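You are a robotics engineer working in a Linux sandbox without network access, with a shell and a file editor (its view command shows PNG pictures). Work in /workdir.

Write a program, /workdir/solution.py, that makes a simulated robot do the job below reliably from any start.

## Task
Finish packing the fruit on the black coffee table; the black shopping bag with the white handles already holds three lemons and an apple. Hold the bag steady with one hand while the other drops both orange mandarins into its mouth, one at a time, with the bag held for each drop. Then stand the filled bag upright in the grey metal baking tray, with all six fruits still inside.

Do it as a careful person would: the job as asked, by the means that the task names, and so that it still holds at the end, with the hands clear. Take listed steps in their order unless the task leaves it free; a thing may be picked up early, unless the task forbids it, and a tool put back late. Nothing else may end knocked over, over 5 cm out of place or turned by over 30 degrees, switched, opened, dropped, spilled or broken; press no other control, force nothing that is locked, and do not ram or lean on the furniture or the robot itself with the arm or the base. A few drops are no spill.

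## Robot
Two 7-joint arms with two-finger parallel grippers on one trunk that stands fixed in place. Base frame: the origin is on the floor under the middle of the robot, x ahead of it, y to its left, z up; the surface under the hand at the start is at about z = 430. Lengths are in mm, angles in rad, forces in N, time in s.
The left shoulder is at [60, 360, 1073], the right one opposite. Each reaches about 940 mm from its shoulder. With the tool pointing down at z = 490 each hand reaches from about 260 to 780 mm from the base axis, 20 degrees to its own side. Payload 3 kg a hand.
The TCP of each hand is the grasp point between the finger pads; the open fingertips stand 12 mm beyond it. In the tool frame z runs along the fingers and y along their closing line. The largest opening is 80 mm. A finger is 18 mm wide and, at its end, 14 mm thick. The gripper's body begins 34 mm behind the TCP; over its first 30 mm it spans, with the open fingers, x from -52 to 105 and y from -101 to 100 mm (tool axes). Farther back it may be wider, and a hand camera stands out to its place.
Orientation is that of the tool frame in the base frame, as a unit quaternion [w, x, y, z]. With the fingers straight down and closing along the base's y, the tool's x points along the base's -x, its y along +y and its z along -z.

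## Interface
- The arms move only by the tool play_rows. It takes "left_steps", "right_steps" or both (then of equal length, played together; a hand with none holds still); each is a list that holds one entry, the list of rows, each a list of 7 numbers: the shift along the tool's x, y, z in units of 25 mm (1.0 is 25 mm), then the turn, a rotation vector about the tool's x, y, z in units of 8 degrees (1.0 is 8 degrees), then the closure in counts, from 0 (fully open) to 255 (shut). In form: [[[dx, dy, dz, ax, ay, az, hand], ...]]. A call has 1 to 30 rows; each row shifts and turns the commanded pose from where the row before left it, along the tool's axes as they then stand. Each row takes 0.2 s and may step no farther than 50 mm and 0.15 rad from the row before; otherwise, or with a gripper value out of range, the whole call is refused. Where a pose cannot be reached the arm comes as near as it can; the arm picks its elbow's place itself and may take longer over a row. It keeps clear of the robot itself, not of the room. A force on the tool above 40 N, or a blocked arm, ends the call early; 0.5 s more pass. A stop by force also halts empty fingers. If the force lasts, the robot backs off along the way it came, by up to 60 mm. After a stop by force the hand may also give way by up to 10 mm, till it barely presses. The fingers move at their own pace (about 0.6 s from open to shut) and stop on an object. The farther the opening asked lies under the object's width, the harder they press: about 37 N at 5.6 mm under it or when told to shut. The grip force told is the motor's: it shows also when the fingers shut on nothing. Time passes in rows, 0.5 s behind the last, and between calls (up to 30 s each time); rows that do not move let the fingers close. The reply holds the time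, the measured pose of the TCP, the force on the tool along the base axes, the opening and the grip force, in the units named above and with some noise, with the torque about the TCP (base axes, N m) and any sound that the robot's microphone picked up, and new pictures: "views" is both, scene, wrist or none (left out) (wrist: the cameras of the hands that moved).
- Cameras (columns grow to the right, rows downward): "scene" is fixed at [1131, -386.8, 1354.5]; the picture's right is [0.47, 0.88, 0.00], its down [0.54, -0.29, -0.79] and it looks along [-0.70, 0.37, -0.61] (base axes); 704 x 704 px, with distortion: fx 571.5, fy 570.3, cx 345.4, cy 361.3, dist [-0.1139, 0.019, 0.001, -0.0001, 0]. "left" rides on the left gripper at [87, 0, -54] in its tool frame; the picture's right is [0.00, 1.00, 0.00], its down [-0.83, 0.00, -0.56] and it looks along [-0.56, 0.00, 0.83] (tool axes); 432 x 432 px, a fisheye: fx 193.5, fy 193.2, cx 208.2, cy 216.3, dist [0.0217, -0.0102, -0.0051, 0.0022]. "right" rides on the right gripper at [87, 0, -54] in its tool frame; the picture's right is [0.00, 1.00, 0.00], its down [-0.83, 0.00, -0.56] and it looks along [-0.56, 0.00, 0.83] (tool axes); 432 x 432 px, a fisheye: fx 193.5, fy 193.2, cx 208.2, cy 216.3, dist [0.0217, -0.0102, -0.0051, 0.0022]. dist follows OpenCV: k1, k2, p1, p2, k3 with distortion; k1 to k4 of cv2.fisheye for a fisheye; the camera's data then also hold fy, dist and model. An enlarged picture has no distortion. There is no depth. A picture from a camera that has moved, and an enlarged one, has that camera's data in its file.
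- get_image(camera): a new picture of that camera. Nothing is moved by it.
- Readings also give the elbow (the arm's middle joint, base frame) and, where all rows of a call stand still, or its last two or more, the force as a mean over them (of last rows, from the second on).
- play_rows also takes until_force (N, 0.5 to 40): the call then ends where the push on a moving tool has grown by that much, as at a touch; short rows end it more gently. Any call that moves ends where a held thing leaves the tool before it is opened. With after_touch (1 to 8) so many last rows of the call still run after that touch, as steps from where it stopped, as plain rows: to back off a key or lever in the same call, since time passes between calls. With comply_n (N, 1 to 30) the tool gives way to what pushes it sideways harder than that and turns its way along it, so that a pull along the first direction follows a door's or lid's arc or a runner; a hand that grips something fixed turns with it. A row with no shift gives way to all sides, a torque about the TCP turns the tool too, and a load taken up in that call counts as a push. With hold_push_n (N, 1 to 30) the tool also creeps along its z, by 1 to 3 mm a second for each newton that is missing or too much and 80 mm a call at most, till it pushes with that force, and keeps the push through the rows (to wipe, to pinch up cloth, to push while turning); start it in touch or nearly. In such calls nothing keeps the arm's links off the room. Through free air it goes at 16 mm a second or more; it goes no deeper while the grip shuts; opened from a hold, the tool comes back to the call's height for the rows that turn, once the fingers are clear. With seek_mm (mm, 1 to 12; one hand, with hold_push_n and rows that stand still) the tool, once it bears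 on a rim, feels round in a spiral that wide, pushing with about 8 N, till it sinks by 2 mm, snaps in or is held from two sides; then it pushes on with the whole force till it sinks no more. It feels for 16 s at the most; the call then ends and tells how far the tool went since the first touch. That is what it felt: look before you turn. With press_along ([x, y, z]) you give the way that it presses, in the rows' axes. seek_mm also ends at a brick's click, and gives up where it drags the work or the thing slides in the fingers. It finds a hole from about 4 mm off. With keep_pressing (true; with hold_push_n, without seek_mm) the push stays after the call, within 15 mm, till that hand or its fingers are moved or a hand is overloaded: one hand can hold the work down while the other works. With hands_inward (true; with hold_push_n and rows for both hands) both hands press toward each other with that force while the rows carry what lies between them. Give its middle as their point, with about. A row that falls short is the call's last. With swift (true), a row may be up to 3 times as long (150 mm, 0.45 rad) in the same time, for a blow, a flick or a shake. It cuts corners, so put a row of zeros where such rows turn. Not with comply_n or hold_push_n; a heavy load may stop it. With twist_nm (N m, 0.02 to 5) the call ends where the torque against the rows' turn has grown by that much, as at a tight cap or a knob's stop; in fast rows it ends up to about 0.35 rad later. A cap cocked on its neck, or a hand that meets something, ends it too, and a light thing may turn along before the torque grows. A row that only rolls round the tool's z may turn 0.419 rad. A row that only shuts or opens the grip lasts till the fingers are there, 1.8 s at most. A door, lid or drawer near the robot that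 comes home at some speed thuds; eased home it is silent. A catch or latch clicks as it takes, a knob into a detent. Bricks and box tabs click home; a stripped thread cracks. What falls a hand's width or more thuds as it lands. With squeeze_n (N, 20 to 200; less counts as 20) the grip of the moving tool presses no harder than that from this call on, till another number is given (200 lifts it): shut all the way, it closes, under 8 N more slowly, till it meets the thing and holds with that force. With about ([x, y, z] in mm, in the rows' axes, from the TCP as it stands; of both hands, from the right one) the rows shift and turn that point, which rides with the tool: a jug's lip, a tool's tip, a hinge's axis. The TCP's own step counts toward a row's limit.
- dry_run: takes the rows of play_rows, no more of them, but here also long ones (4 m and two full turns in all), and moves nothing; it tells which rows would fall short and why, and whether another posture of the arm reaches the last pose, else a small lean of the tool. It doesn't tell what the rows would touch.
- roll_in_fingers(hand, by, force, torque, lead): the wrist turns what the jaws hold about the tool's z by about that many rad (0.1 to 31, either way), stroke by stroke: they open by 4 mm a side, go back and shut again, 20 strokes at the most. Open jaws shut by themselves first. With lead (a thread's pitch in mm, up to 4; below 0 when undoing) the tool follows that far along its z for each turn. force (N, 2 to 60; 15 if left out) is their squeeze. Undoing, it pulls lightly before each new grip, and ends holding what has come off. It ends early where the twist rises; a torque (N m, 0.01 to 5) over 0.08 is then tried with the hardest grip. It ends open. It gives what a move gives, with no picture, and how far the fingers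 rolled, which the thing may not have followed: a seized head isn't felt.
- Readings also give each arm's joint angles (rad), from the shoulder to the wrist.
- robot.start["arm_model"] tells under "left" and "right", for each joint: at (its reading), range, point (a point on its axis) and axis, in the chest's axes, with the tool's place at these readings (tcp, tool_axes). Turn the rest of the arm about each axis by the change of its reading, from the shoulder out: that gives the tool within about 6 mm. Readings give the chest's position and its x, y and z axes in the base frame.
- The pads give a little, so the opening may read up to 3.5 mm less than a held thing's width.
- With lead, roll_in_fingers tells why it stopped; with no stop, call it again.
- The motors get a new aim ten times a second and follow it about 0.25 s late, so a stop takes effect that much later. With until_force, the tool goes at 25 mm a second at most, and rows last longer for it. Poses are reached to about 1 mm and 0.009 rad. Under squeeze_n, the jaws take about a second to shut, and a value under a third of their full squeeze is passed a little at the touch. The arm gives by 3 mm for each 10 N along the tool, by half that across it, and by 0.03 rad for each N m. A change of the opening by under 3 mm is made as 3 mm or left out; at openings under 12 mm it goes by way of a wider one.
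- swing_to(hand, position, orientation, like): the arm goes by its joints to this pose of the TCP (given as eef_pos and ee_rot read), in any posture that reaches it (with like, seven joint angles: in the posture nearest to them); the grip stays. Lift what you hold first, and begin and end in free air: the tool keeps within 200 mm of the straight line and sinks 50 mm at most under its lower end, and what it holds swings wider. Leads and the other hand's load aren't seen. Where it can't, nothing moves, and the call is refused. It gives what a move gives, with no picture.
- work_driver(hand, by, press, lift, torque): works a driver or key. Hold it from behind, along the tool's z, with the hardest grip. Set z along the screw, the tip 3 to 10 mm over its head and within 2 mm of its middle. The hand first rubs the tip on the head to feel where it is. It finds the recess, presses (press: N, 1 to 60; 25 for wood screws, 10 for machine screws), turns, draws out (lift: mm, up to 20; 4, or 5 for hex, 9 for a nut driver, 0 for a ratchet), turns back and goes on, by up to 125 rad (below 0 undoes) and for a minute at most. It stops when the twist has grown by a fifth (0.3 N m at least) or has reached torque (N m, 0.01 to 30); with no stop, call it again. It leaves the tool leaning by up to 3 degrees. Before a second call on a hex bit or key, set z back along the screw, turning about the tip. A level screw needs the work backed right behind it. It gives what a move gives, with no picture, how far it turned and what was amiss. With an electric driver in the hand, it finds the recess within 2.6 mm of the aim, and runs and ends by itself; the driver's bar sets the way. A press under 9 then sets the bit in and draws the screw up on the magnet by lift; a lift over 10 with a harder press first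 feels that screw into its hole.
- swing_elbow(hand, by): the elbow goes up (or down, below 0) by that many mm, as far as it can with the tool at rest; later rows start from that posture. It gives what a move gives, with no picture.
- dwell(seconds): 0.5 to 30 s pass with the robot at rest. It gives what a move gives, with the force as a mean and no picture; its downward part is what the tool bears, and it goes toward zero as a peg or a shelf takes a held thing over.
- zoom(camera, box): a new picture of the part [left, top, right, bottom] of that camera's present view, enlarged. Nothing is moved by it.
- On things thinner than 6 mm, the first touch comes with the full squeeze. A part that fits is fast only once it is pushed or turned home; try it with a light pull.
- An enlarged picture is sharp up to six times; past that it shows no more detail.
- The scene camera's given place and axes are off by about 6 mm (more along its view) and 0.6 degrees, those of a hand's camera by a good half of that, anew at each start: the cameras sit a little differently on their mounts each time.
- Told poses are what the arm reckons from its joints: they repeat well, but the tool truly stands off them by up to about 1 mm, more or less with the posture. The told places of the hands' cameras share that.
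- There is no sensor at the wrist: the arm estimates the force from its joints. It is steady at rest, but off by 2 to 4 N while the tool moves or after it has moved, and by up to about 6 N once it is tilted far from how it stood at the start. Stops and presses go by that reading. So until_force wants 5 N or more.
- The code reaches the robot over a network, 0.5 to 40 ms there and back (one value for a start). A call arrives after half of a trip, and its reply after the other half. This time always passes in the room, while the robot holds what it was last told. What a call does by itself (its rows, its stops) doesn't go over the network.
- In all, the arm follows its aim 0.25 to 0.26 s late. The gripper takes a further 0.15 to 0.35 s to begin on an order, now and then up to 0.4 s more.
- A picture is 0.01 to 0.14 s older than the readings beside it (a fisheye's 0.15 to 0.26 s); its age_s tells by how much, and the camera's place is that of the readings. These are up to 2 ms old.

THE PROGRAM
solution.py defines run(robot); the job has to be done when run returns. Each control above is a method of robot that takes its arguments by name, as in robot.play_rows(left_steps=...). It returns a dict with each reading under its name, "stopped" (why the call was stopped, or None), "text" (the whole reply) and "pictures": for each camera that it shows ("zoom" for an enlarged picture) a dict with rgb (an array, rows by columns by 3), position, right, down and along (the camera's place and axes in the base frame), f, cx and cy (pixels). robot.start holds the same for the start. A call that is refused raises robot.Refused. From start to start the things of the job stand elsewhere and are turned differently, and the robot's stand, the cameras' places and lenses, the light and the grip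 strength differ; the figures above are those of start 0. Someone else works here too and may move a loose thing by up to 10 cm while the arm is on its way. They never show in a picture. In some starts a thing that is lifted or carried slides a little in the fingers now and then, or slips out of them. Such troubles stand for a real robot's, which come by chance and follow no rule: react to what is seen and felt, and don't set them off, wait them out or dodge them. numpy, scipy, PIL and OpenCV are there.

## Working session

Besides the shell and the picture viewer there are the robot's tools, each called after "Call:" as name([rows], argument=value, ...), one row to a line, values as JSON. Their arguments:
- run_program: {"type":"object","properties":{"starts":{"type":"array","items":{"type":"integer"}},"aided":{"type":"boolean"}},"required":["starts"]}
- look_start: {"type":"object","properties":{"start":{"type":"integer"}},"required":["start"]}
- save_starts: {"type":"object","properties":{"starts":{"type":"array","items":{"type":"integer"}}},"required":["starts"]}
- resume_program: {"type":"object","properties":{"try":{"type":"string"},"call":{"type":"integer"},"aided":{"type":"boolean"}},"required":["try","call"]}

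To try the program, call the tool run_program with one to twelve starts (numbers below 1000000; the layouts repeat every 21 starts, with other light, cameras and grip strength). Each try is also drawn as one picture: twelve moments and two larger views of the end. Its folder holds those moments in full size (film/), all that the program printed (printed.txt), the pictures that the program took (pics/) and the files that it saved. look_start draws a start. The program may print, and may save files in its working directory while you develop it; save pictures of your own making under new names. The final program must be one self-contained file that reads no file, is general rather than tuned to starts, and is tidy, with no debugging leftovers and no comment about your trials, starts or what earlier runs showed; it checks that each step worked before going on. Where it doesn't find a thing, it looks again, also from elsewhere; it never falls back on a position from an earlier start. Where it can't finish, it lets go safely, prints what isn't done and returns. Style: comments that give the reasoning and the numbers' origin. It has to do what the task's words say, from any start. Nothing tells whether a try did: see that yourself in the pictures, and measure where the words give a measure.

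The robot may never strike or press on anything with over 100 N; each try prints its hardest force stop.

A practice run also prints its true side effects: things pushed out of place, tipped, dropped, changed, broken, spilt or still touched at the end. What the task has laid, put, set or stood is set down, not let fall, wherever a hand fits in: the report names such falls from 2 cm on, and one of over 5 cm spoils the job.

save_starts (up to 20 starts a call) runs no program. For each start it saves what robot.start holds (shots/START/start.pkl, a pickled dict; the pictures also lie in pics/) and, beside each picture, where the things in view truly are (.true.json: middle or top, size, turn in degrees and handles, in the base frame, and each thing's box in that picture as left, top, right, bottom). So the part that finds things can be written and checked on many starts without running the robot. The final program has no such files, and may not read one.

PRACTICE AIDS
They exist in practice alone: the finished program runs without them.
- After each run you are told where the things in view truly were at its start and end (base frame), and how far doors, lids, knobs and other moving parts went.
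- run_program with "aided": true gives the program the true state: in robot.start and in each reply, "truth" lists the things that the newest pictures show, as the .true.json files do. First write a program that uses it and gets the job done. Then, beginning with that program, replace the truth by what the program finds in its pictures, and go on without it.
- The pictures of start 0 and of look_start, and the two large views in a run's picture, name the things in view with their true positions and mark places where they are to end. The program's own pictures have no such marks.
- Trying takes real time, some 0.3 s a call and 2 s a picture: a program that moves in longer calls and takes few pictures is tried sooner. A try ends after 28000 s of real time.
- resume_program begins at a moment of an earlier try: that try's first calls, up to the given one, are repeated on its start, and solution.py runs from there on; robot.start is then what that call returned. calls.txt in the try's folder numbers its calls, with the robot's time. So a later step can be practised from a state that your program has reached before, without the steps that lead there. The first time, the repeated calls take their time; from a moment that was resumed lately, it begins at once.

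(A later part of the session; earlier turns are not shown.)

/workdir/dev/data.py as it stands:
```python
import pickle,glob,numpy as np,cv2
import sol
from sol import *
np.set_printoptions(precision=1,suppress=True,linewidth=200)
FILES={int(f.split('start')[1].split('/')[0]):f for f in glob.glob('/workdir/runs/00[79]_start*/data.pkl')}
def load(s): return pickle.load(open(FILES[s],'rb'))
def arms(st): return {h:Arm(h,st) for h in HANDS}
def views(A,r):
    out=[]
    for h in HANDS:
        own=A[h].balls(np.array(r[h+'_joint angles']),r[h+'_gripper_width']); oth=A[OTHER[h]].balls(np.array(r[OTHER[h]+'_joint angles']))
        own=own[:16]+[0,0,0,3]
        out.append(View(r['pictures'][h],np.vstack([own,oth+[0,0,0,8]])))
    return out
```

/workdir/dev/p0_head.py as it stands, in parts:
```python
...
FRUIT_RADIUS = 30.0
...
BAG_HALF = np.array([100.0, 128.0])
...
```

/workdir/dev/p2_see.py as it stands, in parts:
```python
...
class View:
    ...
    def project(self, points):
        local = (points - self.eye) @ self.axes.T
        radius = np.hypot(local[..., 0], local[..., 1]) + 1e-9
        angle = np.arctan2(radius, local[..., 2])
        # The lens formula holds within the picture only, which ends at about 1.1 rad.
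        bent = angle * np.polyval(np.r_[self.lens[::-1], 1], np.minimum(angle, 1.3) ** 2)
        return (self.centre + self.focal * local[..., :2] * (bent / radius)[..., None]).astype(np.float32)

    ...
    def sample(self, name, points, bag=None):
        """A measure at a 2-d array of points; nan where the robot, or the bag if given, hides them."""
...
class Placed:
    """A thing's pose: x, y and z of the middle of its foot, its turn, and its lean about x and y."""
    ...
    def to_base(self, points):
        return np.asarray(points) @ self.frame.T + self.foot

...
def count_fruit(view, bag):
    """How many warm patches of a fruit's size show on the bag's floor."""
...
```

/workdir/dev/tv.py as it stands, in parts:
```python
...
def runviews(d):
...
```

```bash
cd /workdir/dev; sed -n 300,600p p4_job.py; cat dbg.py build.sh
```

```text
                        room.tray.outside(places, TRAY_HALF), room.clutter_distance(places) - 40,
                        *(np.linalg.norm(places - other, axis=1) - 50 for other in room.mandarins)], 0)
        reach = np.max([np.linalg.norm((places - arms[user].shoulder)[:, :2], axis=1)
                        for user in (HANDS if for_other_hand else [hand])], 0)
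        cost = crowding(space, 35, 90) + crowding(-reach, -670, -590)
        holder = self.holder_balls(hand) if for_other_hand else None
        for index in np.argsort(cost)[:min(np.isfinite(cost).sum(), 12)]:
            # Held at the tilt that it was picked with, it comes to lie on its flat side and stays.
            plan = self.plan(plan_pick, hand, places[index], self.body.pose(hand)[2, :3])
            if plan and (not for_other_hand or self.can_pick(OTHER[hand], places[index], holder)):
                break
        else:
            raise Setback("there is no free place for the mandarin")
        self.body.enter(hand, plan)
        self.body.way_back[hand] = list(plan.path[-2::-1])
        self.body.move({hand: [moved(plan.path[-1], [0, 0, 15])]}, 20)
        self.body.follow({hand: [moved(plan.path[-1], [0, 0, -2])]}, 1.5, until_force=6)
        self.body.set_grip([hand], None)
        self.room = room._replace(mandarins=[*room.mandarins, places[index]])
        self.body.retreat([hand])

    def best_hold(self, holder):
        """The hold, on either long wall, that is easiest together with the other hand's drop."""
        arms, dropper = self.body.arms, OTHER[holder]
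        best = np.inf, None
        for hold in filter(None, (self.plan(plan_hold, holder, wall) for wall in (-1, 1))):
            room = self.room._replace(other_arm=arms[holder].balls(hold.bottom))
            drop = plan_drop(arms[dropper], self.body.joints(dropper), room)
            if drop and hold.cost + drop.cost < best[0]:
                best = hold.cost + drop.cost, hold
        if not best[1]:
            raise Setback("one hand cannot hold the bag while the other reaches its mouth")
        return best[1]

    def holder_balls(self, holder):
        """The holding arm, as it holds the bag or is going to."""
        if self.body.load[holder] == "rim":
            return self.body.balls(holder)
        return self.body.arms[holder].balls(self.best_hold(holder).bottom)

    def can_pick(self, hand, mandarin, other_arm):
        room = self.room._replace(other_arm=other_arm)
        return plan_pick(self.body.arms[hand], self.body.joints(hand), room, mandarin) is not None

    def bring_within_reach(self):
        """Let the holding hand first move any mandarin that the dropping hand cannot get at."""
        holder = OTHER[self.dropper]
        holding = self.holder_balls(holder)
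        for mandarin in self.room.mandarins:
            if not self.can_pick(self.dropper, mandarin, holding):
                self.release()
                self.park(self.dropper)
                self.pick(holder, mandarin)
                self.put_down(holder)

    def hold(self, hand):
        plan = self.best_hold(hand)
        self.body.enter(hand, plan)
        self.close_in({hand: plan.path[-1]}, "rim")
        self.inside = max(count_fruit(self.body.view(hand), self.room.bag), self.inside)

    def drop(self, hand):
        """Let the mandarin fall into the held bag; the holding hand's camera sees it arrive."""
        self.body.approach({hand: self.act(plan_drop, hand)})
        self.body.set_grip([hand], None)
        self.body.retreat([hand])
        before, self.inside = self.inside, count_fruit(self.body.view(OTHER[hand]), self.room.bag)
        if self.inside <= before:
            raise Setback("the mandarin does not show in the bag")

    def pack(self):
        self.dropper = dropper = self.dropper or OTHER[self.bag_hand()]
        holder = OTHER[dropper]
        if self.body.load[holder] == "mandarin":
            self.put_down(holder)
        self.bring_within_reach()
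        if not self.body.load[holder]:
            self.hold(holder)
        shoulder = self.body.arms[dropper].shoulder
        while self.room.mandarins or self.body.load[dropper]:
            if not self.body.load[dropper]:
                self.pick(dropper, max(self.room.mandarins, key=lambda place: np.linalg.norm(place - shoulder)))
            self.drop(dropper)
        self.release()

    # ---- the bag

    def measure_tray(self):
        """Fit the tray from near by: from straight above, or from all sides if the bag stands on it."""
        tray, bag = self.room.tray, self.room.bag
        yaw = wrap(tray.yaw, np.pi)
        if self.near_tray(bag, 0):
            spots = [([x, y, 470], LOOK_SPINS) for x, y in ((0, 270), (230, 0), (0, -270), (-230, 0))]
        else:
            spots = [([0, 0, 350], [yaw + spin]) for spin in (0, np.pi)]    # both ways round, so that errors cancel
        views = []
        for spot, spins in spots:
            eye = tray.to_base(spot)
            hand = "left" if eye[1] > 0 else "right"
            self.park(OTHER[hand])
            views += self.look_from(hand, eye, spins)
        for views in itertools.chain([views] if views else [], self.looks()):
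            fit = find_tray(views, self.room)
            if good(fit, 20):
                self.room = self.room._replace(tray=fit.placed)
                if np.linalg.norm((fit.placed.foot - tray.foot)[:2]) < 40:
                    return
                self.room = self.room._replace(clutter=find_clutter(views, *self.room[:3]))
                raise Setback("the tray is no longer where it was")
        raise Setback("cannot find the tray")

    def near_tray(self, bag, margin):
        """Whether the bag's foot lies over a part of the tray, give or take a margin."""
        tray = self.room.tray
        return bool(tray) and tray.outside(bag.to_base(np.vstack(outline(BAG_HALF, 0))), TRAY_HALF).min() < margin

    def move_bag(self, places, parts):
        """Take the bag through some places, at 50 mm/s: then it hardly swings and its fruit lies still."""
        self.body.move({hand: ring_poses(ring, places, parts) for hand, ring in self.rings.items()}, 10, 0.035)
        self.room = self.room._replace(bag=places[-1])

    def set_down(self):
        """Lower the hands till the bag stands, with the bars loose in their rings."""
        bag = self.room.bag
        ground = TABLE_Z + TRAY_FLOOR * self.near_tray(bag, 0)
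        paths = {}
        for hand in HANDS:
            bar_z = backed_off(self.body.pose(hand), RING_DEPTH)[2, 3]
            paths[hand] = [moved(self.body.pose(hand), [0, 0, min(ground + BAR_HEIGHT - bar_z, 0)])]
        # A call may end where the load leaves the hands, which is just what is meant here.
        if "left the tool" in (self.body.follow(paths, 3, until_force=12) or ""):
            self.body.follow(paths, 3, until_force=12)
        self.room = self.room._replace(bag=Placed([*bag.foot[:2], ground, bag.yaw, 0, 0]))

    def sight(self):
        """How the hands at the handles see the bag, against its planned pose: its top's shift, its turn, the views.

        The cameras' errors are large so near by, but they stay the same, so changes can be trusted.
        """
        views = [self.body.view(hand) for hand in HANDS]
        fit, bag = fit_bag(views, self.room.bag), self.room.bag
        if fit.share < 0.5:
            raise Setback("the handles have left the hands")
        return bag.to_own(fit.placed.to_base(TOP)) - TOP, rotation_vector(bag.frame.T @ fit.placed.frame), views

    def check_hanging(self, standing):
        """Shut fingers cannot tell whether they hold a bar, but the bag sinks or tilts if one is out."""
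        shift, twist, views = self.sight()
        # In the rings it sinks by 6. With one handle out, the other end on the table, it tilts by 6 deg.
        if shift[2] - standing[0][2] < -18 or abs(twist[0] - standing[1][0]) > np.radians(4.5):
            raise Setback("the bag does not hang from both hands")
        return views

    def find_balance(self, standing):
        """Lift the bag and set it down again, till it stays where it was.

        Hanging askew, it lands with its foot shifted; as it rights itself, the bars slide through the
        rings until these are over its weight. Else it might land on the tray's rim.
        """
        for _ in range(3):
            bag = self.room.bag
            self.move_bag([Placed(bag.pose + [0, 0, 28, 0, 0, 0])], [0])
            self.check_hanging(standing)
            self.set_down()
            shift, twist, _ = self.sight()
            slide, spin = shift[0] - standing[0][0], twist[2] - standing[1][2]
            self.room = self.room._replace(bag=Placed(bag.shifted(slide).pose + [0, 0, 0, spin, 0, 0]))
            self.rings = {hand: ring._replace(along=ring.along - slide + ring.side * HANDLE_Y * spin)
                          for hand, ring in self.rings.items()}
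            self.balance -= slide
            if abs(slide) < 10:
                return

    def tray_has_moved(self, views):
        """From over the tray, its ends show beside the hanging bag."""
        fit = find_tray(views, self.room)
        return fit.share < 0.6 or np.linalg.norm((fit.placed.foot - self.room.tray.foot)[:2]) > 15

    def stand_in_tray(self):
        self.measure_tray()
        for hand in HANDS:
            self.park(hand)
        goal = Placed([*self.room.tray.foot[:2], TABLE_Z + TRAY_FLOOR, self.room.tray.yaw, 0, 0])
        joints = {hand: self.body.joints(hand) for hand in HANDS}
        carry = plan_carry(self.body.arms, joints, self.room, goal, self.balance)
        if carry is None:
            raise Setback("the arms cannot carry the bag to the tray")
        for hand in (self.bag_hand(), OTHER[self.bag_hand()]):
            self.body.enter(hand, carry.plans[hand])
        self.rings = carry.rings
        self.close_in({hand: ring_poses(ring, [self.room.bag], [0])[0] for hand, ring in self.rings.items()}, "handle")
        standing = self.sight()
        if not self.near_tray(self.room.bag, 0):
            self.find_balance(standing)
        _, way = plan_way(self.room, self.room.bag, carry.end)
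        if not way:
            raise Setback("the bag has no free way")
        parts = np.linspace(0, 1, len(way))
        for stretch in (slice(0, 1), slice(1, 6), slice(6, None)):
            self.move_bag(way[stretch], parts[stretch])
            views = self.check_hanging(standing)
        # Only once: if the tray is merely hard to see from here, the last look will judge.
        if not self.turned_back and self.tray_has_moved(views):
            self.turned_back = True
            self.move_bag(way[::-1], parts[::-1])
            raise Setback("the tray is no longer where it was")
        self.set_down()
        self.sight()
        self.body.set_grip(HANDS, None)
        self.body.follow({hand: [backed_off(self.body.pose(hand), HOVER)] for hand in HANDS}, 25)
        self.sight()
        self.body.way_back = {hand: [descents(self.body.pose(hand))[0]] for hand in HANDS}
        self.body.retreat(HANDS)

    def look_into_bag(self, views):
        """Count the fruit from straight above, which also shows the bag's place best."""
        hand = self.bag_hand()
        above = self.look_from(hand, self.room.bag.to_base([0, 0, BAR_HEIGHT + 130]))
        self.park(hand)
        fit = find_bag(views + above, self.room)
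        if not good(fit, 14):
            raise Setback("the bag is no longer where it was")
        self.note_bag(fit.placed, views + above)
        if above:
            self.inside = count_fruit(above[0], self.room.bag)
        if self.inside < self.wanted:
            raise Setback("a fruit does not show in the bag")

    def stands_in_tray(self):
        bag = self.room.bag
        corners = bag.to_base(np.vstack(outline(BAG_HALF, 0, 1)))
        return bag.lean < LEVEL and self.room.tray.outside(corners, TRAY_HALF).max() < 0

    def recover(self):
        """Bring the hands back up after a setback; a good grip on the standing bag or a fruit is kept."""
        if self.body.holding("handle"):
            self.set_down()
            self.release()
        if self.body.lost():
            self.body.set_grip(self.body.lost(), None)
        self.body.retreat([hand for hand in HANDS if self.body.load[hand] != "rim"])

    def advance(self):
        """Look at how things stand and do the next part. Gives whether there was nothing left to do."""
        self.recover()
        views = self.survey()
        if self.room.mandarins or self.body.holding("mandarin"):
            self.pack()
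        elif self.body.holding("rim"):
            self.release()
        else:
            self.look_into_bag(views)
            if self.stands_in_tray():
                return True
            self.stand_in_tray()
        return False

    def let_go(self):
        """End with empty hands, clear of everything; one step's failing does not hold up the next."""
        steps = [self.recover, *(partial(self.put_down, hand, False) for hand in self.body.holding("mandarin")),
                 self.release, *(partial(self.park, hand) for hand in HANDS)]
        for step in steps:
            try:
                step()
            except (Setback, self.body.robot.Refused) as setback:
                print("While letting go:", setback)


def run(robot):
    job = Job(robot)
    standing = False
    # Three rounds do it when all goes well: pack, carry, check.
    for _ in range(12):
        try:
            standing = job.advance()
        except (Setback, robot.Refused) as setback:
            print("Setback:", setback)
        if standing:
            break
    else:
        job.let_go()
        print("Not done: the bag has not been seen to stand upright in the tray.")
    if job.inside < FRUIT_AT_END:
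        print(f"Not done: only {job.inside} of the {FRUIT_AT_END} fruits show in the bag.")
    elif standing:
        print("Done: the bag stands in the tray with all its fruit.")


# ---- dev wrapper
import pickle, time as _time, traceback, inspect
_run = run
class _Proxy:
    def __init__(s, robot):
        s.r = robot; s.start = robot.start; s.Refused = robot.Refused; s.f = open('log.txt', 'w'); s.n = 0; s.last = dict(robot.start)
        s.views = []; s.job = None
    def log(s, *a):
        s.f.write(' '.join(str(x) for x in a) + '\n'); s.f.flush()
    def __getattr__(s, name):
        fn = getattr(s.r, name)
        def call(**kw):
            st = [f.function for f in inspect.stack(0)[1:9]]
            who = '<'.join(x for x in st if x not in ('follow', 'move', '_run', 'run', '_run_code', '_run_module_as_main', '<listcomp>', '<genexpr>', '<module>', 'w', 'call'))[:44]
            s.n += 1
            try: r = fn(**kw)
            except Exception as e:
                s.log(s.n, name, who, 'REFUSED', e); raise
            s.last.update(r)
            hands = [h for h in HANDS if h + '_steps' in kw or kw.get('hand') == h]
            o = ''
            for h in hands:
                o += ' | %s %s w%.1f F%s' % (h[0], np.round(r[h + '_eef_pos']).astype(int).tolist(), r[h + '_gripper_width'], np.round(r[h + '_wrist_force']).astype(int).tolist())
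                if name == 'swing_to': o += ' dq%.2f dp%.1f' % (np.abs(np.array(kw['like']) - r[h + '_joint angles']).max(), np.linalg.norm(np.array(kw['position']) - r[h + '_eef_pos']))
                if name == 'swing_to' or 'until_force' in kw: o += ' q' + str(np.round(r[h + '_joint angles'], 2).tolist())
            if 'heard' in r.get('text', ''): o += ' ' + r['text'][r['text'].index('heard'):][:30].split('\n')[0]
            if name == 'get_image':
                o += ' ' + kw['camera']
                for t in r.get('truth', []):
                    if t['name'] in ('shopping bag', 'baking sheet', 'mandarin'): o += ' %s%s' % (t['name'][0], [int(v) for v in t['centre']] + [int(t['yaw']), int(t['tilt'])])
                s.views.append((s.n, who, dict(s.last, pictures={kw['camera']: r['pictures'][kw['camera']]}), dict(s.job.body.load) if s.job else None, s.job.room._replace(clutter=None) if s.job else None))
            s.log(s.n, 't%.0f' % s.last['clock'], name[:5], who, o, 'STOP ' + r['stopped'] if r.get('stopped') else '')
            return r
        return call
def _p(x):
    return None if x is None else [round(float(v), 1) for v in (*x.foot, np.degrees(x.yaw), np.degrees(x.lean))]
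def run(robot):
    P = _Proxy(robot); g = globals(); t0 = _time.process_time()
    init = Job.__init__
    def ini(self, r): init(self, r); P.job = self
    Job.__init__ = ini
    def wrapf(name, show):
        f = g[name]
        def w(*a, **k):
            r = f(*a, **k); P.log('    ', name, show(r, a)); return r
        g[name] = w
    for n in ('find_bag', 'find_tray'): wrapf(n, lambda r, a: (_p(r.placed), round(float(r.share), 2), int(r.visible)))
    wrapf('upright', lambda r, a: _p(r))
    def wrapm(name, show):
        f = getattr(Job, name)
        def w(*a, **k):
            r = f(*a, **k); P.log('    ', name, show(r, a)); return r
        setattr(Job, name, w)
    wrapm('sight', lambda r, a: (np.round(r[0], 1).tolist(), np.round(np.degrees(r[1]), 1).tolist(), _p(a[0].room.bag)))
    wrapm('stands_in_tray', lambda r, a: (r, _p(a[0].room.bag), _p(a[0].room.tray)))
    wrapf('find_mandarins', lambda r, a: [np.round(m[:2]).tolist() for m in r])
    wrapf('centre_fruit', lambda r, a: None if r is None else np.round(r[:2], 1).tolist())
    for n in ('plan_pick', 'plan_drop', 'plan_hold'): wrapf(n, lambda r, a: r and (round(float(r.cost), 1), np.round(a[2].bag.to_own(r.path[-1][:, 3])).tolist()))
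    wrapf('plan_carry', lambda r, a: r and (round(float(r.cost), 1), _p(r.end), [np.array(x).tolist() for x in r.rings.values()]))
    for n in ('count_fruit',):
        if n in g: wrapf(n, lambda r, a: r)
    S = Setback.__init__
    def si(self, *a): S(self, *a); P.log('SETBACK', *a)
    Setback.__init__ = si
    try: _run(P)
    except Exception:
        P.log(traceback.format_exc()); print(traceback.format_exc()[-600:])
    P.log('cpu %.0f' % (_time.process_time() - t0))
    pickle.dump([(n, who, {k: v for k, v in r.items() if k not in ('arm_model', 'text')}, load, room and [x.pose if x else None for x in room[:3]]) for n, who, r, load, room in P.views], open('views.pkl', 'wb'))
#!/bin/sh
cd /workdir/dev; cat p0_head.py p1_arm.py p2_see.py p3_plan.py p4_job.py > sol.py
[ "$1" = dbg ] && cat sol.py dbg.py > ../solution.py
[ "$1" = final ] && cp sol.py ../solution.py
python3 -m py_compile sol.py
```

```bash
cd /workdir/dev; cat t22.py; cat tv.py; ls ../runs | tail -30
```

```text
from sets import *
import sys
for f in sorted(glob.glob(f'/workdir/runs/{sys.argv[1]}/views.pkl')):
    name=f.split('/')[3]; o=[]
    for n,(v,who,r,ld,room) in runviews(name).items():
        if 'look_from<drop' in who or who.startswith('view<hold') or 'look_into' in who or (who.startswith('view<drop') and ld[list(r['pictures'])[0]]=='rim'): o.append(count_fruit(v,Placed(room[1])))
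    print(name,o)
from data import *
import sys
def runviews(d):
    st=load(0)['start']
    V=pickle.load(open(f'/workdir/runs/{d}/views.pkl','rb'))
    A=arms(st); out={}
    for n,who,r,ld,room in V:
        h=list(r['pictures'])[0]
        own=A[h].balls(np.array(r[h+'_joint angles']),r[h+'_gripper_width'])[:16]+[0,0,0,3]
        if ld and ld[h]=='mandarin': own=np.vstack([own,[*r[h+'_eef_pos'],FRUIT_RADIUS+8]])
        oth=A[OTHER[h]].balls(np.array(r[OTHER[h]+'_joint angles']),r[OTHER[h]+'_gripper_width'])+[0,0,0,8]
        out[n]=(View(r['pictures'][h],np.vstack([own,oth])),who,r,ld,room)
    return out
if __name__=='__main__':
    V=runviews(sys.argv[1]); ims=[]
    for n in map(int,sys.argv[2:]):
        v,who,r,ld,room=V[n]; im=list(r['pictures'].values())[0]['rgb'][...,::-1].copy()
        im[v.free==0]=(im[v.free==0]*0.6+[80,0,0]).clip(0,255); ims.append(im)
    while len(ims)%3 and len(ims)>3: ims.append(ims[0]*0)
    cv2.imwrite('v.png',np.vstack([np.hstack(ims[i:i+3]) for i in range(0,len(ims),3)]))
008_start10
008_start4
009_start12
009_start13
009_start14
009_start15
009_start16
009_start17
009_start18
009_start19
009_start20
009_start21
009_start22
009_start29
010_start0
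011_start0
012_start0
013_start1
013_start10
013_start2
013_start3
013_start4
013_start5
013_start6
013_start7
013_start8
013_start9
014_start2
014_start7
015_start2
```

```bash
cd /workdir; sed -E 's/ m\[[^]]*\]//g; s/ q\[[^]]*\]//g' runs/015_start2/log.txt | grep -v centre_fruit | cut -c1-170
```

```text
1 t2 swing enter<park<looks<survey<advance  | l [565, 290, 1008] w79.9 F[0, 1, 2] dq0.04 dp0.4 
2 t3 swing enter<park<looks<survey<advance  | r [565, -290, 1008] w79.9 F[1, -2, -3] dq0.01 dp0.6 
3 t3 get_i view<looks<survey<advance  left s[440, 283, 619, 0, 0] b[629, -242, 439, -97, 0] 
4 t3 get_i view<looks<survey<advance  right s[440, 283, 619, 0, 0] b[629, -242, 439, -97, 0] 
     find_bag ([442.6, 283.4, 437.3, -0.4, 0.8], 1.0, 24)
     upright [442.2, 279.1, 437.2, -0.3, 0.0]
     find_tray ([622.7, -243.6, 431.3, -7.2, 0.0], 1.0, 40)
     find_mandarins [[594.0, 77.0], [395.0, 89.0]]
     plan_hold None
     plan_hold (4.8, [98.0, 40.0, 289.0])
     plan_drop (3.3, [-38.0, -25.0, 391.0])
     plan_pick (1.9, [150.0, -204.0, 31.0])
     plan_pick (1.2, [-47.0, -190.0, 27.0])
     plan_hold None
     plan_hold (4.8, [98.0, 40.0, 289.0])
     plan_drop (3.3, [-38.0, -25.0, 391.0])
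5 t9 swing enter<hold<pack<advance  | l [540, 350, 930] w79.9 F[1, 1, 0] dq0.06 dp0.5 
6 t10 play_ enter<hold<pack<advance  | l [540, 349, 814] w79.9 F[0, 1, 1] 
7 t10 get_i view<see_bag<close_in<hold<pack<advance  left s[440, 283, 619, 0, 0] b[629, -242, 439, -97, 0] 
8 t10 get_i view<see_bag<close_in<hold<pack<advance  right s[440, 283, 619, 0, 0] b[629, -242, 439, -97, 0] 
     find_bag ([447.4, 283.5, 437.1, -1.3, 1.1], 0.89, 18)
     upright [442.5, 281.2, 437.9, -1.0, 0.0]
9 t11 play_ approach<close_in<hold<pack<advance  | l [542, 341, 786] w79.9 F[-1, 1, 2] 
10 t15 play_ approach<close_in<hold<pack<advance  | l [541, 319, 719] w79.9 F[0, 0, 0] 
11 t15 get_i view<see_bag<close_in<hold<pack<advance  left s[440, 283, 619, 0, 0] b[629, -242, 439, -97, 0] 
12 t15 get_i view<see_bag<close_in<hold<pack<advance  right s[440, 283, 619, 0, 0] b[629, -242, 439, -97, 0] 
     find_bag ([436.2, 282.3, 430.6, 0.8, 0.5], 1.0, 12)
13 t21 play_ set_grip<close_in<hold<pack<advance  | l [541, 320, 720] w3.2 F[0, 1, 0] 
14 t21 get_i view<hold<pack<advance  left s[443, 285, 619, -1, 0] b[629, -242, 439, -97, 0] 
     count_fruit 4
     plan_pick (1.9, [152.0, -204.0, 31.0])
15 t24 swing enter<act<pick<pack<advance  | r [583, 48, 930] w79.9 F[1, 0, 0] dq0.02 dp0.5 
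16 t26 play_ enter<act<pick<pack<advance  | r [581, 50, 557] w79.9 F[1, 0, -1] 
17 t26 get_i view<see_mandarin<pick<pack<advance  right s[443, 285, 619, -1, 0] b[629, -242, 439, -97, 0] 
18 t28 play_ approach<pick<pack<advance  | r [580, 60, 528] w79.9 F[1, 1, -1] 
19 t31 play_ approach<pick<pack<advance  | r [585, 78, 461] w79.9 F[1, 0, 0] 
20 t31 get_i view<see_mandarin<pick<pack<advance  right s[443, 285, 619, -1, 0] b[629, -242, 439, -97, 0] 
21 t34 play_ set_grip<pick<pack<advance  | r [585, 79, 461] w53.6 F[-2, 2, -2] 
22 t38 play_ retreat<pick<pack<advance  | r [577, 54, 930] w53.5 F[1, 2, -2] 
     plan_drop (3.5, [-38.0, -25.0, 391.0])
23 t42 swing enter<act<drop<pack<advance  | r [353, 214, 930] w53.5 F[1, 3, -2] dq0.11 dp0.5 
24 t42 play_ enter<act<drop<pack<advance  | r [353, 215, 896] w53.5 F[1, 3, -1] 
25 t44 play_ approach<drop<pack<advance  | r [369, 226, 873] w53.3 F[-1, 2, -2] 
26 t47 play_ approach<drop<pack<advance  | r [404, 257, 821] w53.3 F[1, 3, 0] 
27 t49 play_ set_grip<drop<pack<advance  | r [404, 257, 821] w79.9 F[1, 3, 0] heard: thud 
28 t50 play_ retreat<drop<pack<advance  | r [353, 214, 929] w79.9 F[0, 3, -1] 
29 t50 get_i view<drop<pack<advance  left s[443, 285, 619, -1, 0] b[629, -242, 439, -97, 0] 
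     count_fruit 5
     plan_pick (1.2, [-44.0, -193.0, 27.0])
30 t54 swing enter<act<pick<pack<advance  | r [392, 62, 930] w79.9 F[0, 2, -2] dq0.02 dp0.6 
31 t57 play_ enter<act<pick<pack<advance  | r [390, 61, 554] w79.9 F[0, 1, -2] 
32 t57 get_i view<see_mandarin<pick<pack<advance  right s[443, 285, 619, -1, 0] b[629, -242, 439, -97, 0] 
33 t58 play_ approach<pick<pack<advance  | r [397, 68, 524] w79.9 F[1, 0, -1] 
34 t62 play_ approach<pick<pack<advance  | r [400, 88, 457] w79.9 F[0, 2, -1] 
35 t62 get_i view<see_mandarin<pick<pack<advance  right s[443, 285, 619, -1, 0] b[629, -242, 439, -97, 0] 
36 t65 play_ set_grip<pick<pack<advance  | r [400, 88, 457] w53.6 F[0, 2, -2] 
37 t69 play_ retreat<pick<pack<advance  | r [396, 59, 930] w53.6 F[1, 1, -3] 
     plan_drop (2.9, [-38.0, -0.0, 361.0])
38 t74 swing enter<act<drop<pack<advance  | r [354, 239, 930] w53.6 F[2, 2, -2] dq0.08 dp0.4 
39 t74 play_ enter<act<drop<pack<advance  | r [354, 240, 866] w53.6 F[0, 2, -2] 
40 t76 play_ approach<drop<pack<advance  | r [369, 251, 843] w53.6 F[0, 4, -1] 
41 t79 play_ approach<drop<pack<advance  | r [404, 283, 791] w53.6 F[0, 2, 0] 
42 t81 play_ set_grip<drop<pack<advance  | r [404, 283, 791] w79.6 F[0, 1, 1] heard: thud, thud 
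43 t83 play_ retreat<drop<pack<advance  | r [354, 240, 930] w79.6 F[1, 2, 0] 
44 t83 get_i view<drop<pack<advance  left s[443, 285, 619, -1, 0] b[629, -242, 439, -97, 0] 
     count_fruit 7
45 t85 play_ set_grip<release<pack<advance  | l [541, 320, 719] w79.7 F[-1, 0, 1] 
46 t88 play_ retreat<release<pack<advance  | l [541, 351, 930] w79.7 F[0, 0, 0] 
47 t90 swing enter<park<looks<survey<advance  | l [565, 290, 1008] w79.7 F[1, 0, 1] dq0.01 dp0.6 
48 t93 swing enter<park<looks<survey<advance  | r [565, -290, 1008] w79.6 F[0, 0, -3] dq0.00 dp0.3 
49 t93 get_i view<looks<survey<advance  left s[443, 285, 619, -1, 0] b[629, -242, 439, -97, 0] 
50 t93 get_i view<looks<survey<advance  right s[443, 285, 619, -1, 0] b[629, -242, 439, -97, 0] 
     find_bag ([442.8, 284.5, 437.4, -1.7, 0.9], 1.0, 24)
     upright [445.6, 280.6, 437.2, -1.5, 0.0]
     find_tray ([622.1, -243.7, 431.1, -7.0, 0.0], 1.0, 40)
     find_mandarins []
51 t96 swing enter<look_from<look_into_bag<advance  | l [490, 280, 930] w79.7 F[0, 0, 2] dq0.01 dp0.8 
52 t97 play_ enter<look_from<look_into_bag<advance  | l [492, 281, 840] w79.7 F[0, 0, 3] 
53 t97 get_i view<look_from<look_into_bag<advance  left s[443, 285, 619, -1, 0] b[629, -242, 439, -97, 0] 
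54 t98 play_ retreat<look_from<look_into_bag<advance  | l [490, 280, 930] w79.7 F[0, 1, 2] 
55 t100 swing enter<park<look_into_bag<advance  | l [565, 290, 1008] w79.7 F[0, 1, 2] dq0.01 dp0.3 
     find_bag ([448.3, 284.3, 438.6, -1.4, 0.6], 1.0, 24)
     upright [447.5, 281.8, 439.0, -1.3, 0.0]
     count_fruit 6
     stands_in_tray (np.False_, [447.5, 281.8, 430.0, -1.3, 0.0], [622.7, -243.6, 431.3, -7.2, 0.0])
56 t102 swing enter<look_from<measure_tray<stand_in_tray<a  | r [668, -250, 929] w79.6 F[2, -3, -3] dq0.01 dp1.0 
57 t104 play_ enter<look_from<measure_tray<stand_in_tray<a  | r [668, -250, 690] w79.6 F[0, -2, -2] 
58 t104 get_i view<look_from<measure_tray<stand_in_tray<ad  right s[443, 285, 619, -1, 0] b[629, -242, 439, -97, 0] 
59 t106 play_ retreat<look_from<measure_tray<stand_in_tray  | r [667, -250, 930] w79.6 F[0, -2, -1] 
60 t111 swing enter<look_from<measure_tray<stand_in_tray<a  | r [555, -235, 930] w79.6 F[1, 1, -1] dq0.12 dp0.5 
61 t113 play_ enter<look_from<measure_tray<stand_in_tray<a  | r [553, -235, 704] w79.6 F[1, 2, 0] 
62 t113 get_i view<look_from<measure_tray<stand_in_tray<ad  right s[443, 285, 619, -1, 0] b[629, -242, 439, -97, 0] 
63 t115 play_ retreat<look_from<measure_tray<stand_in_tray  | r [555, -236, 930] w79.6 F[-1, 2, 0] 
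64 t120 swing enter<park<measure_tray<stand_in_tray<advanc  | r [565, -290, 1008] w79.6 F[0, -3, -3] dq0.03 dp0.2 
     find_tray ([632.3, -242.2, 431.6, -6.8, 0.0], 1.0, 40)
     plan_carry (3.6, [632.3, -242.2, 434.0, -6.8, 0.0], [[1.0, 0.0, 0.0, 30.0, 30.0, 0.0], [-1.0, 0.0, 0.0, 15.0, 30.0, 0.0]])
65 t124 swing enter<carry<stand_in_tray<advance  | l [451, 450, 930] w79.7 F[0, 0, 0] dq0.03 dp0.5 
66 t125 play_ enter<carry<stand_in_tray<advance  | l [451, 450, 871] w79.7 F[-1, 1, 1] 
67 t127 swing enter<carry<stand_in_tray<advance  | r [444, 134, 930] w79.6 F[0, 0, -2] dq0.01 dp0.5 
68 t128 play_ enter<carry<stand_in_tray<advance  | r [444, 132, 879] w79.6 F[2, 1, -1] 
69 t128 get_i view<see_bag<close_in<carry<stand_in_tray<ad  left s[443, 285, 619, -1, 0] b[629, -242, 439, -97, 0] 
70 t128 get_i view<see_bag<close_in<carry<stand_in_tray<ad  right s[443, 285, 619, -1, 0] b[629, -242, 439, -97, 0] 
     find_bag ([444.1, 283.7, 435.2, -1.7, 0.7], 1.0, 24)
     upright [440.9, 285.5, 435.5, -1.7, 0.0]
71 t130 play_ approach<close_in<carry<stand_in_tray<advanc  | l [446, 438, 845] w79.7 F[-1, 0, 1] | r [437, 145, 850] w79.6 F[1, 0, -2] 
72 t133 play_ approach<close_in<carry<stand_in_tray<advanc  | l [444, 404, 783] w79.7 F[-1, 0, 1] | r [437, 163, 782] w79.6 F[0, 1, -2] 
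73 t133 get_i view<see_bag<close_in<carry<stand_in_tray<ad  left s[443, 285, 619, -1, 0] b[629, -242, 439, -97, 0] 
74 t133 get_i view<see_bag<close_in<carry<stand_in_tray<ad  right s[443, 285, 619, -1, 0] b[629, -242, 439, -97, 0] 
     find_bag ([449.8, 288.0, 438.0, -1.3, 1.7], 0.85, 20)
75 t139 play_ set_grip<close_in<carry<stand_in_tray<advanc  | l [444, 404, 783] w0.0 F[-1, 0, 1] | r [437, 163, 782] w0.0 F[2, 0, 0] 
76 t139 get_i view<sight<carry<stand_in_tray<advance  left s[443, 285, 619, -1, 0] b[629, -242, 439, -97, 0] 
77 t139 get_i view<sight<carry<stand_in_tray<advance  right s[443, 285, 619, -1, 0] b[629, -242, 439, -97, 0] 
     sight ([-2.8, 2.3, 3.7], [-1.5, -1.4, 0.8], [440.9, 285.5, 430.0, -1.7, 0.0])
78 t141 play_ move_bag<carry<stand_in_tray<advance  | l [443, 403, 816] w0.2 F[0, 3, -3] | r [438, 162, 813] w0.0 F[1, -2, -5] 
79 t141 get_i view<sight<carry<stand_in_tray<advance  left s[438, 285, 645, -1, 2] b[629, -242, 439, -97, 0] 
80 t141 get_i view<sight<carry<stand_in_tray<advance  right s[438, 285, 645, -1, 1] b[629, -242, 439, -97, 0] 
     sight ([-0.8, 1.9, -1.8], [-1.2, 2.7, 0.7], [440.9, 285.5, 463.0, -1.7, 0.0])
81 t144 play_ set_down<carry<stand_in_tray<advance  | l [444, 403, 784] w0.0 F[0, 0, 1] | r [438, 163, 782] w0.0 F[-1, 0, -1] 
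82 t144 get_i view<sight<carry<stand_in_tray<advance  left s[435, 285, 619, 2, 0] b[629, -242, 439, -97, 0] 
83 t144 get_i view<sight<carry<stand_in_tray<advance  right s[435, 285, 619, 2, 0] b[629, -242, 439, -97, 0] 
     sight ([-7.8, 0.6, 7.6], [-0.1, -0.3, 3.0], [440.9, 285.5, 430.0, -1.7, 0.0])
84 t145 play_ move_bag<carry<stand_in_tray<advance  | l [444, 403, 816] w0.0 F[0, 2, -4] | r [437, 162, 814] w0.0 F[0, 0, -6] 
85 t145 get_i view<sight<carry<stand_in_tray<advance  left s[432, 285, 646, 1, 1] b[629, -242, 439, -97, 0] 
86 t145 get_i view<sight<carry<stand_in_tray<advance  right s[432, 286, 646, 1, 1] b[629, -242, 439, -97, 0] 
     sight ([-4.9, 2.3, 1.2], [0.3, -1.6, 3.6], [435.9, 285.7, 463.0, -1.7, 0.0])
87 t152 play_ move_bag<carry<stand_in_tray<advance  | l [549, 140, 819] w0.2 F[1, 4, -4] | r [530, -99, 816] w0.0 F[-1, 0, -6] 
88 t152 get_i view<sight<carry<stand_in_tray<advance  left s[530, 23, 648, -1, 2] b[629, -242, 439, -97, 0] 
89 t152 get_i view<sight<carry<stand_in_tray<advance  right s[530, 23, 648, -1, 2] b[629, -242, 439, -97, 0] 
     sight ([0.0, 1.9, 3.8], [-0.5, 2.2, 3.0], [534.1, 21.8, 463.0, -4.2, 0.0])
90 t158 play_ move_bag<carry<stand_in_tray<advance  | l [650, -126, 817] w0.2 F[1, 5, -4] | r [622, -362, 817] w0.0 F[-1, -3, -5] 
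91 t158 get_i view<sight<carry<stand_in_tray<advance  left s[627, -243, 647, -4, 1] b[629, -242, 439, -97, 0] 
92 t158 get_i view<sight<carry<stand_in_tray<advance  right s[627, -243, 647, -4, 1] b[629, -242, 439, -97, 0] 
     sight ([-3.8, 0.5, 3.7], [-0.5, -0.1, 2.7], [632.3, -242.2, 463.0, -6.8, 0.0])
93 t161 play_ set_down<carry<stand_in_tray<advance  | l [650, -126, 789] w0.0 F[0, 0, 1] | r [623, -360, 789] w0.0 F[1, 2, -1] 
94 t161 get_i view<sight<carry<stand_in_tray<advance  left s[627, -240, 623, -5, 0] b[629, -242, 439, -97, 0] 
95 t161 get_i view<sight<carry<stand_in_tray<advance  right s[627, -240, 623, -5, 0] b[629, -242, 439, -97, 0] 
     sight ([-7.0, 3.2, 5.9], [-0.1, -0.6, 1.1], [632.3, -242.2, 434.0, -6.8, 0.0])
96 t163 play_ set_grip<carry<stand_in_tray<advance  | l [650, -126, 790] w79.9 F[0, 0, 2] | r [623, -360, 789] w79.9 F[1, 1, -1] 
97 t163 get_i view<sight<carry<stand_in_tray<advance  left s[627, -240, 623, -5, 0] b[629, -242, 439, -97, 0] 
98 t163 get_i view<sight<carry<stand_in_tray<advance  right s[627, -240, 623, -5, 0] b[629, -242, 439, -97, 0] 
     sight ([-9.4, 2.8, 3.5], [1.4, -1.1, 1.1], [632.3, -242.2, 434.0, -6.8, 0.0])
99 t165 play_ carry<stand_in_tray<advance  | l [656, -77, 875] w79.9 F[-1, 1, 1] | r [616, -410, 876] w79.9 F[1, 0, -2] 
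100 t165 get_i view<sight<carry<stand_in_tray<advance  left s[627, -240, 623, -5, 0] b[629, -242, 439, -97, 0] 
101 t165 get_i view<sight<carry<stand_in_tray<advance  right s[627, -240, 623, -5, 0] b[629, -242, 439, -97, 0] 
     sight ([-8.7, 1.5, 2.3], [0.3, -0.2, 1.1], [632.3, -242.2, 434.0, -6.8, 0.0])
102 t166 play_ retreat<carry<stand_in_tray<advance  | l [656, -77, 931] w79.9 F[0, 1, 0] | r [616, -410, 930] w79.9 F[0, 2, -1] 
103 t168 swing enter<park<looks<survey<advance  | l [565, 290, 1008] w79.9 F[0, 1, 2] dq0.01 dp0.3 
104 t170 swing enter<park<looks<survey<advance  | r [565, -290, 1008] w79.9 F[2, -2, -3] dq0.01 dp0.3 
105 t170 get_i view<looks<survey<advance  left s[627, -240, 623, -5, 0] b[629, -242, 439, -97, 0] 
106 t170 get_i view<looks<survey<advance  right s[627, -240, 623, -5, 0] b[629, -242, 439, -97, 0] 
     find_bag ([632.2, -220.9, 435.5, -5.6, 3.4], 0.83, 24)
     find_tray ([628.7, -243.2, 430.0, -7.1, 0.0], 0.9, 10)
     find_mandarins []
107 t173 swing enter<look_from<look_into_bag<advance  | r [662, -246, 930] w79.9 F[1, -2, -2] dq0.00 dp0.4 
108 t174 play_ enter<look_from<look_into_bag<advance  | r [662, -246, 844] w79.9 F[2, -3, -2] 
109 t174 get_i view<look_from<look_into_bag<advance  right s[627, -240, 623, -5, 0] b[629, -242, 439, -97, 0] 
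110 t176 play_ retreat<look_from<look_into_bag<advance  | r [661, -246, 929] w79.9 F[0, -3, -4] 
111 t177 swing enter<park<look_into_bag<advance  | r [565, -290, 1008] w79.9 F[0, -2, -3] dq0.01 dp0.2 
     find_bag ([626.6, -239.2, 434.8, -5.2, 0.4], 0.92, 24)
     upright [624.7, -238.3, 434.5, -5.2, 0.0]
     count_fruit 6
     stands_in_tray (np.True_, [624.7, -238.3, 434.0, -5.2, 0.0], [632.3, -242.2, 431.6, -6.8, 0.0])
cpu 15
```

```bash
cd /workdir/dev; cat > t23.py <<'EOF'
from sets import *
import sys
name=sys.argv[1]
V=runviews(name); ims=[]
for n in map(int,sys.argv[2:]):
    v,who,r,ld,room=V[n]; bag=Placed(room[1])
    step=2.0
    spans = [np.arange(-half - 8, half + 8, step) for half in BAG_HALF]
    floor = np.stack(np.meshgrid(*spans, FRUIT_RADIUS, indexing="ij"), -1)[:, :, 0]
    w=v.sample("warm", bag.to_base(floor))
    rgb=list(r['pictures'].values())[0]['rgb'][...,::-1].copy()
    im=cv2.remap(rgb,v.project(bag.to_base(floor)),None,cv2.INTER_CUBIC)
    m=np.dstack([(np.nan_to_num(w,nan=0.3)*255).astype(np.uint8)]*3)
    ims.append(cv2.resize(np.vstack([im,m]),None,fx=3,fy=3,interpolation=cv2.INTER_NEAREST))
    print(n,count_fruit(v,bag))
cv2.imwrite('v.png',np.hstack(ims))
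EOF
python3 t23.py 015_start2 14 29 44 109
```

```text
14 4
29 5
44 7
109 6
```

View /workdir/dev/v.png

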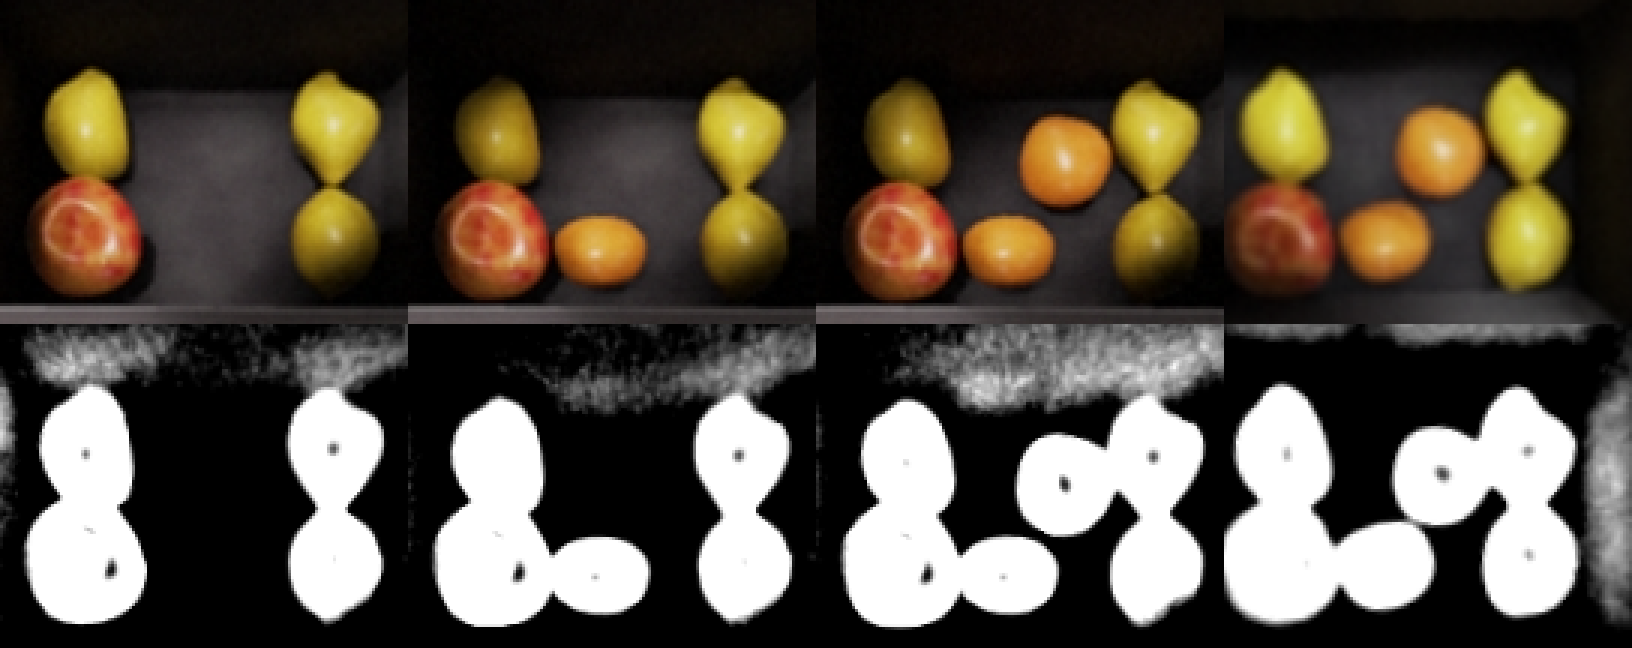

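```bash
cd /workdir/dev; cat > t24.py <<'EOF'
from sets import *
import sys
ims=[]
for f in sorted(glob.glob(f'/workdir/runs/{sys.argv[1]}/views.pkl')):
    name=f.split('/')[3]; o=[]
    for n,(v,who,r,ld,room) in runviews(name).items():
        if 'look_from<drop' in who or who.startswith('view<hold') or 'look_into' in who or (who.startswith('view<drop') and ld[list(r['pictures'])[0]]=='rim'):
            bag=Placed(room[1]); step=2.0
            spans = [np.arange(-half - 8, half + 8, step) for half in BAG_HALF]
            floor = np.stack(np.meshgrid(*spans, FRUIT_RADIUS, indexing="ij"), -1)[:, :, 0]
            rgb=list(r['pictures'].values())[0]['rgb'].astype(np.float32)
            im=cv2.remap(cv2.GaussianBlur(rgb,(0,0),0.6),v.project(bag.to_base(floor)),None,cv2.INTER_LINEAR)
            w=v.sample("warm", bag.to_base(floor))>0.5
            d=(im[...,0]-im[...,2])
            o.append(np.histogram(d[w],[0,10,15,20,25,30,40,60,255])[0].tolist())
            ims.append(np.vstack([im[...,::-1].astype(np.uint8),np.dstack([(d>25)*255]*3).astype(np.uint8)]))
    print(name,o)
while len(ims)%12: ims.append(ims[0]*0)
cv2.imwrite('v.png',np.vstack([np.hstack(ims[i:i+12]) for i in range(0,len(ims),12)]))
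EOF
python3 t24.py '01*'
```

```text
010_start0 []
011_start0 []
012_start0 [[25, 105, 170, 208, 154, 310, 524, 3799], [142, 400, 349, 222, 172, 253, 486, 3213]]
013_start1 [[6, 30, 43, 60, 69, 225, 411, 3747], [42, 221, 180, 164, 178, 362, 648, 3332]]
013_start10 [[104, 447, 644, 417, 223, 293, 358, 2085], [121, 680, 526, 395, 200, 326, 472, 2497]]
013_start2 [[8, 178, 319, 275, 272, 363, 310, 2888], [15, 152, 297, 274, 263, 407, 415, 3688]]
013_start3 [[17, 56, 71, 114, 162, 256, 418, 4030], [160, 390, 160, 228, 212, 352, 552, 3969]]
013_start4 [[28, 227, 329, 251, 194, 307, 505, 2898], [37, 286, 266, 227, 204, 346, 516, 3769]]
013_start5 [[66, 232, 392, 290, 206, 283, 346, 2980], [60, 302, 339, 325, 244, 397, 459, 3518]]
013_start6 [[85, 306, 394, 282, 218, 208, 354, 2664], [84, 481, 363, 364, 195, 268, 521, 3124]]
013_start7 [[38, 295, 496, 388, 169, 178, 287, 2805], [42, 345, 568, 418, 168, 241, 532, 3099]]
013_start8 [[32, 64, 87, 105, 107, 215, 381, 4005], [57, 96, 97, 96, 146, 251, 464, 4703]]
013_start9 [[9, 307, 89, 115, 141, 257, 406, 4168], [19, 506, 186, 220, 218, 392, 548, 4179]]
015_start2 [[133, 450, 103, 95, 92, 179, 324, 3142], [68, 213, 111, 108, 99, 222, 413, 3554], [307, 1009, 126, 121, 137, 233, 456, 4290], [31, 83, 96, 120, 145, 281, 497, 4654], [30, 574, 95, 125, 151, 299, 531, 4456]]
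```

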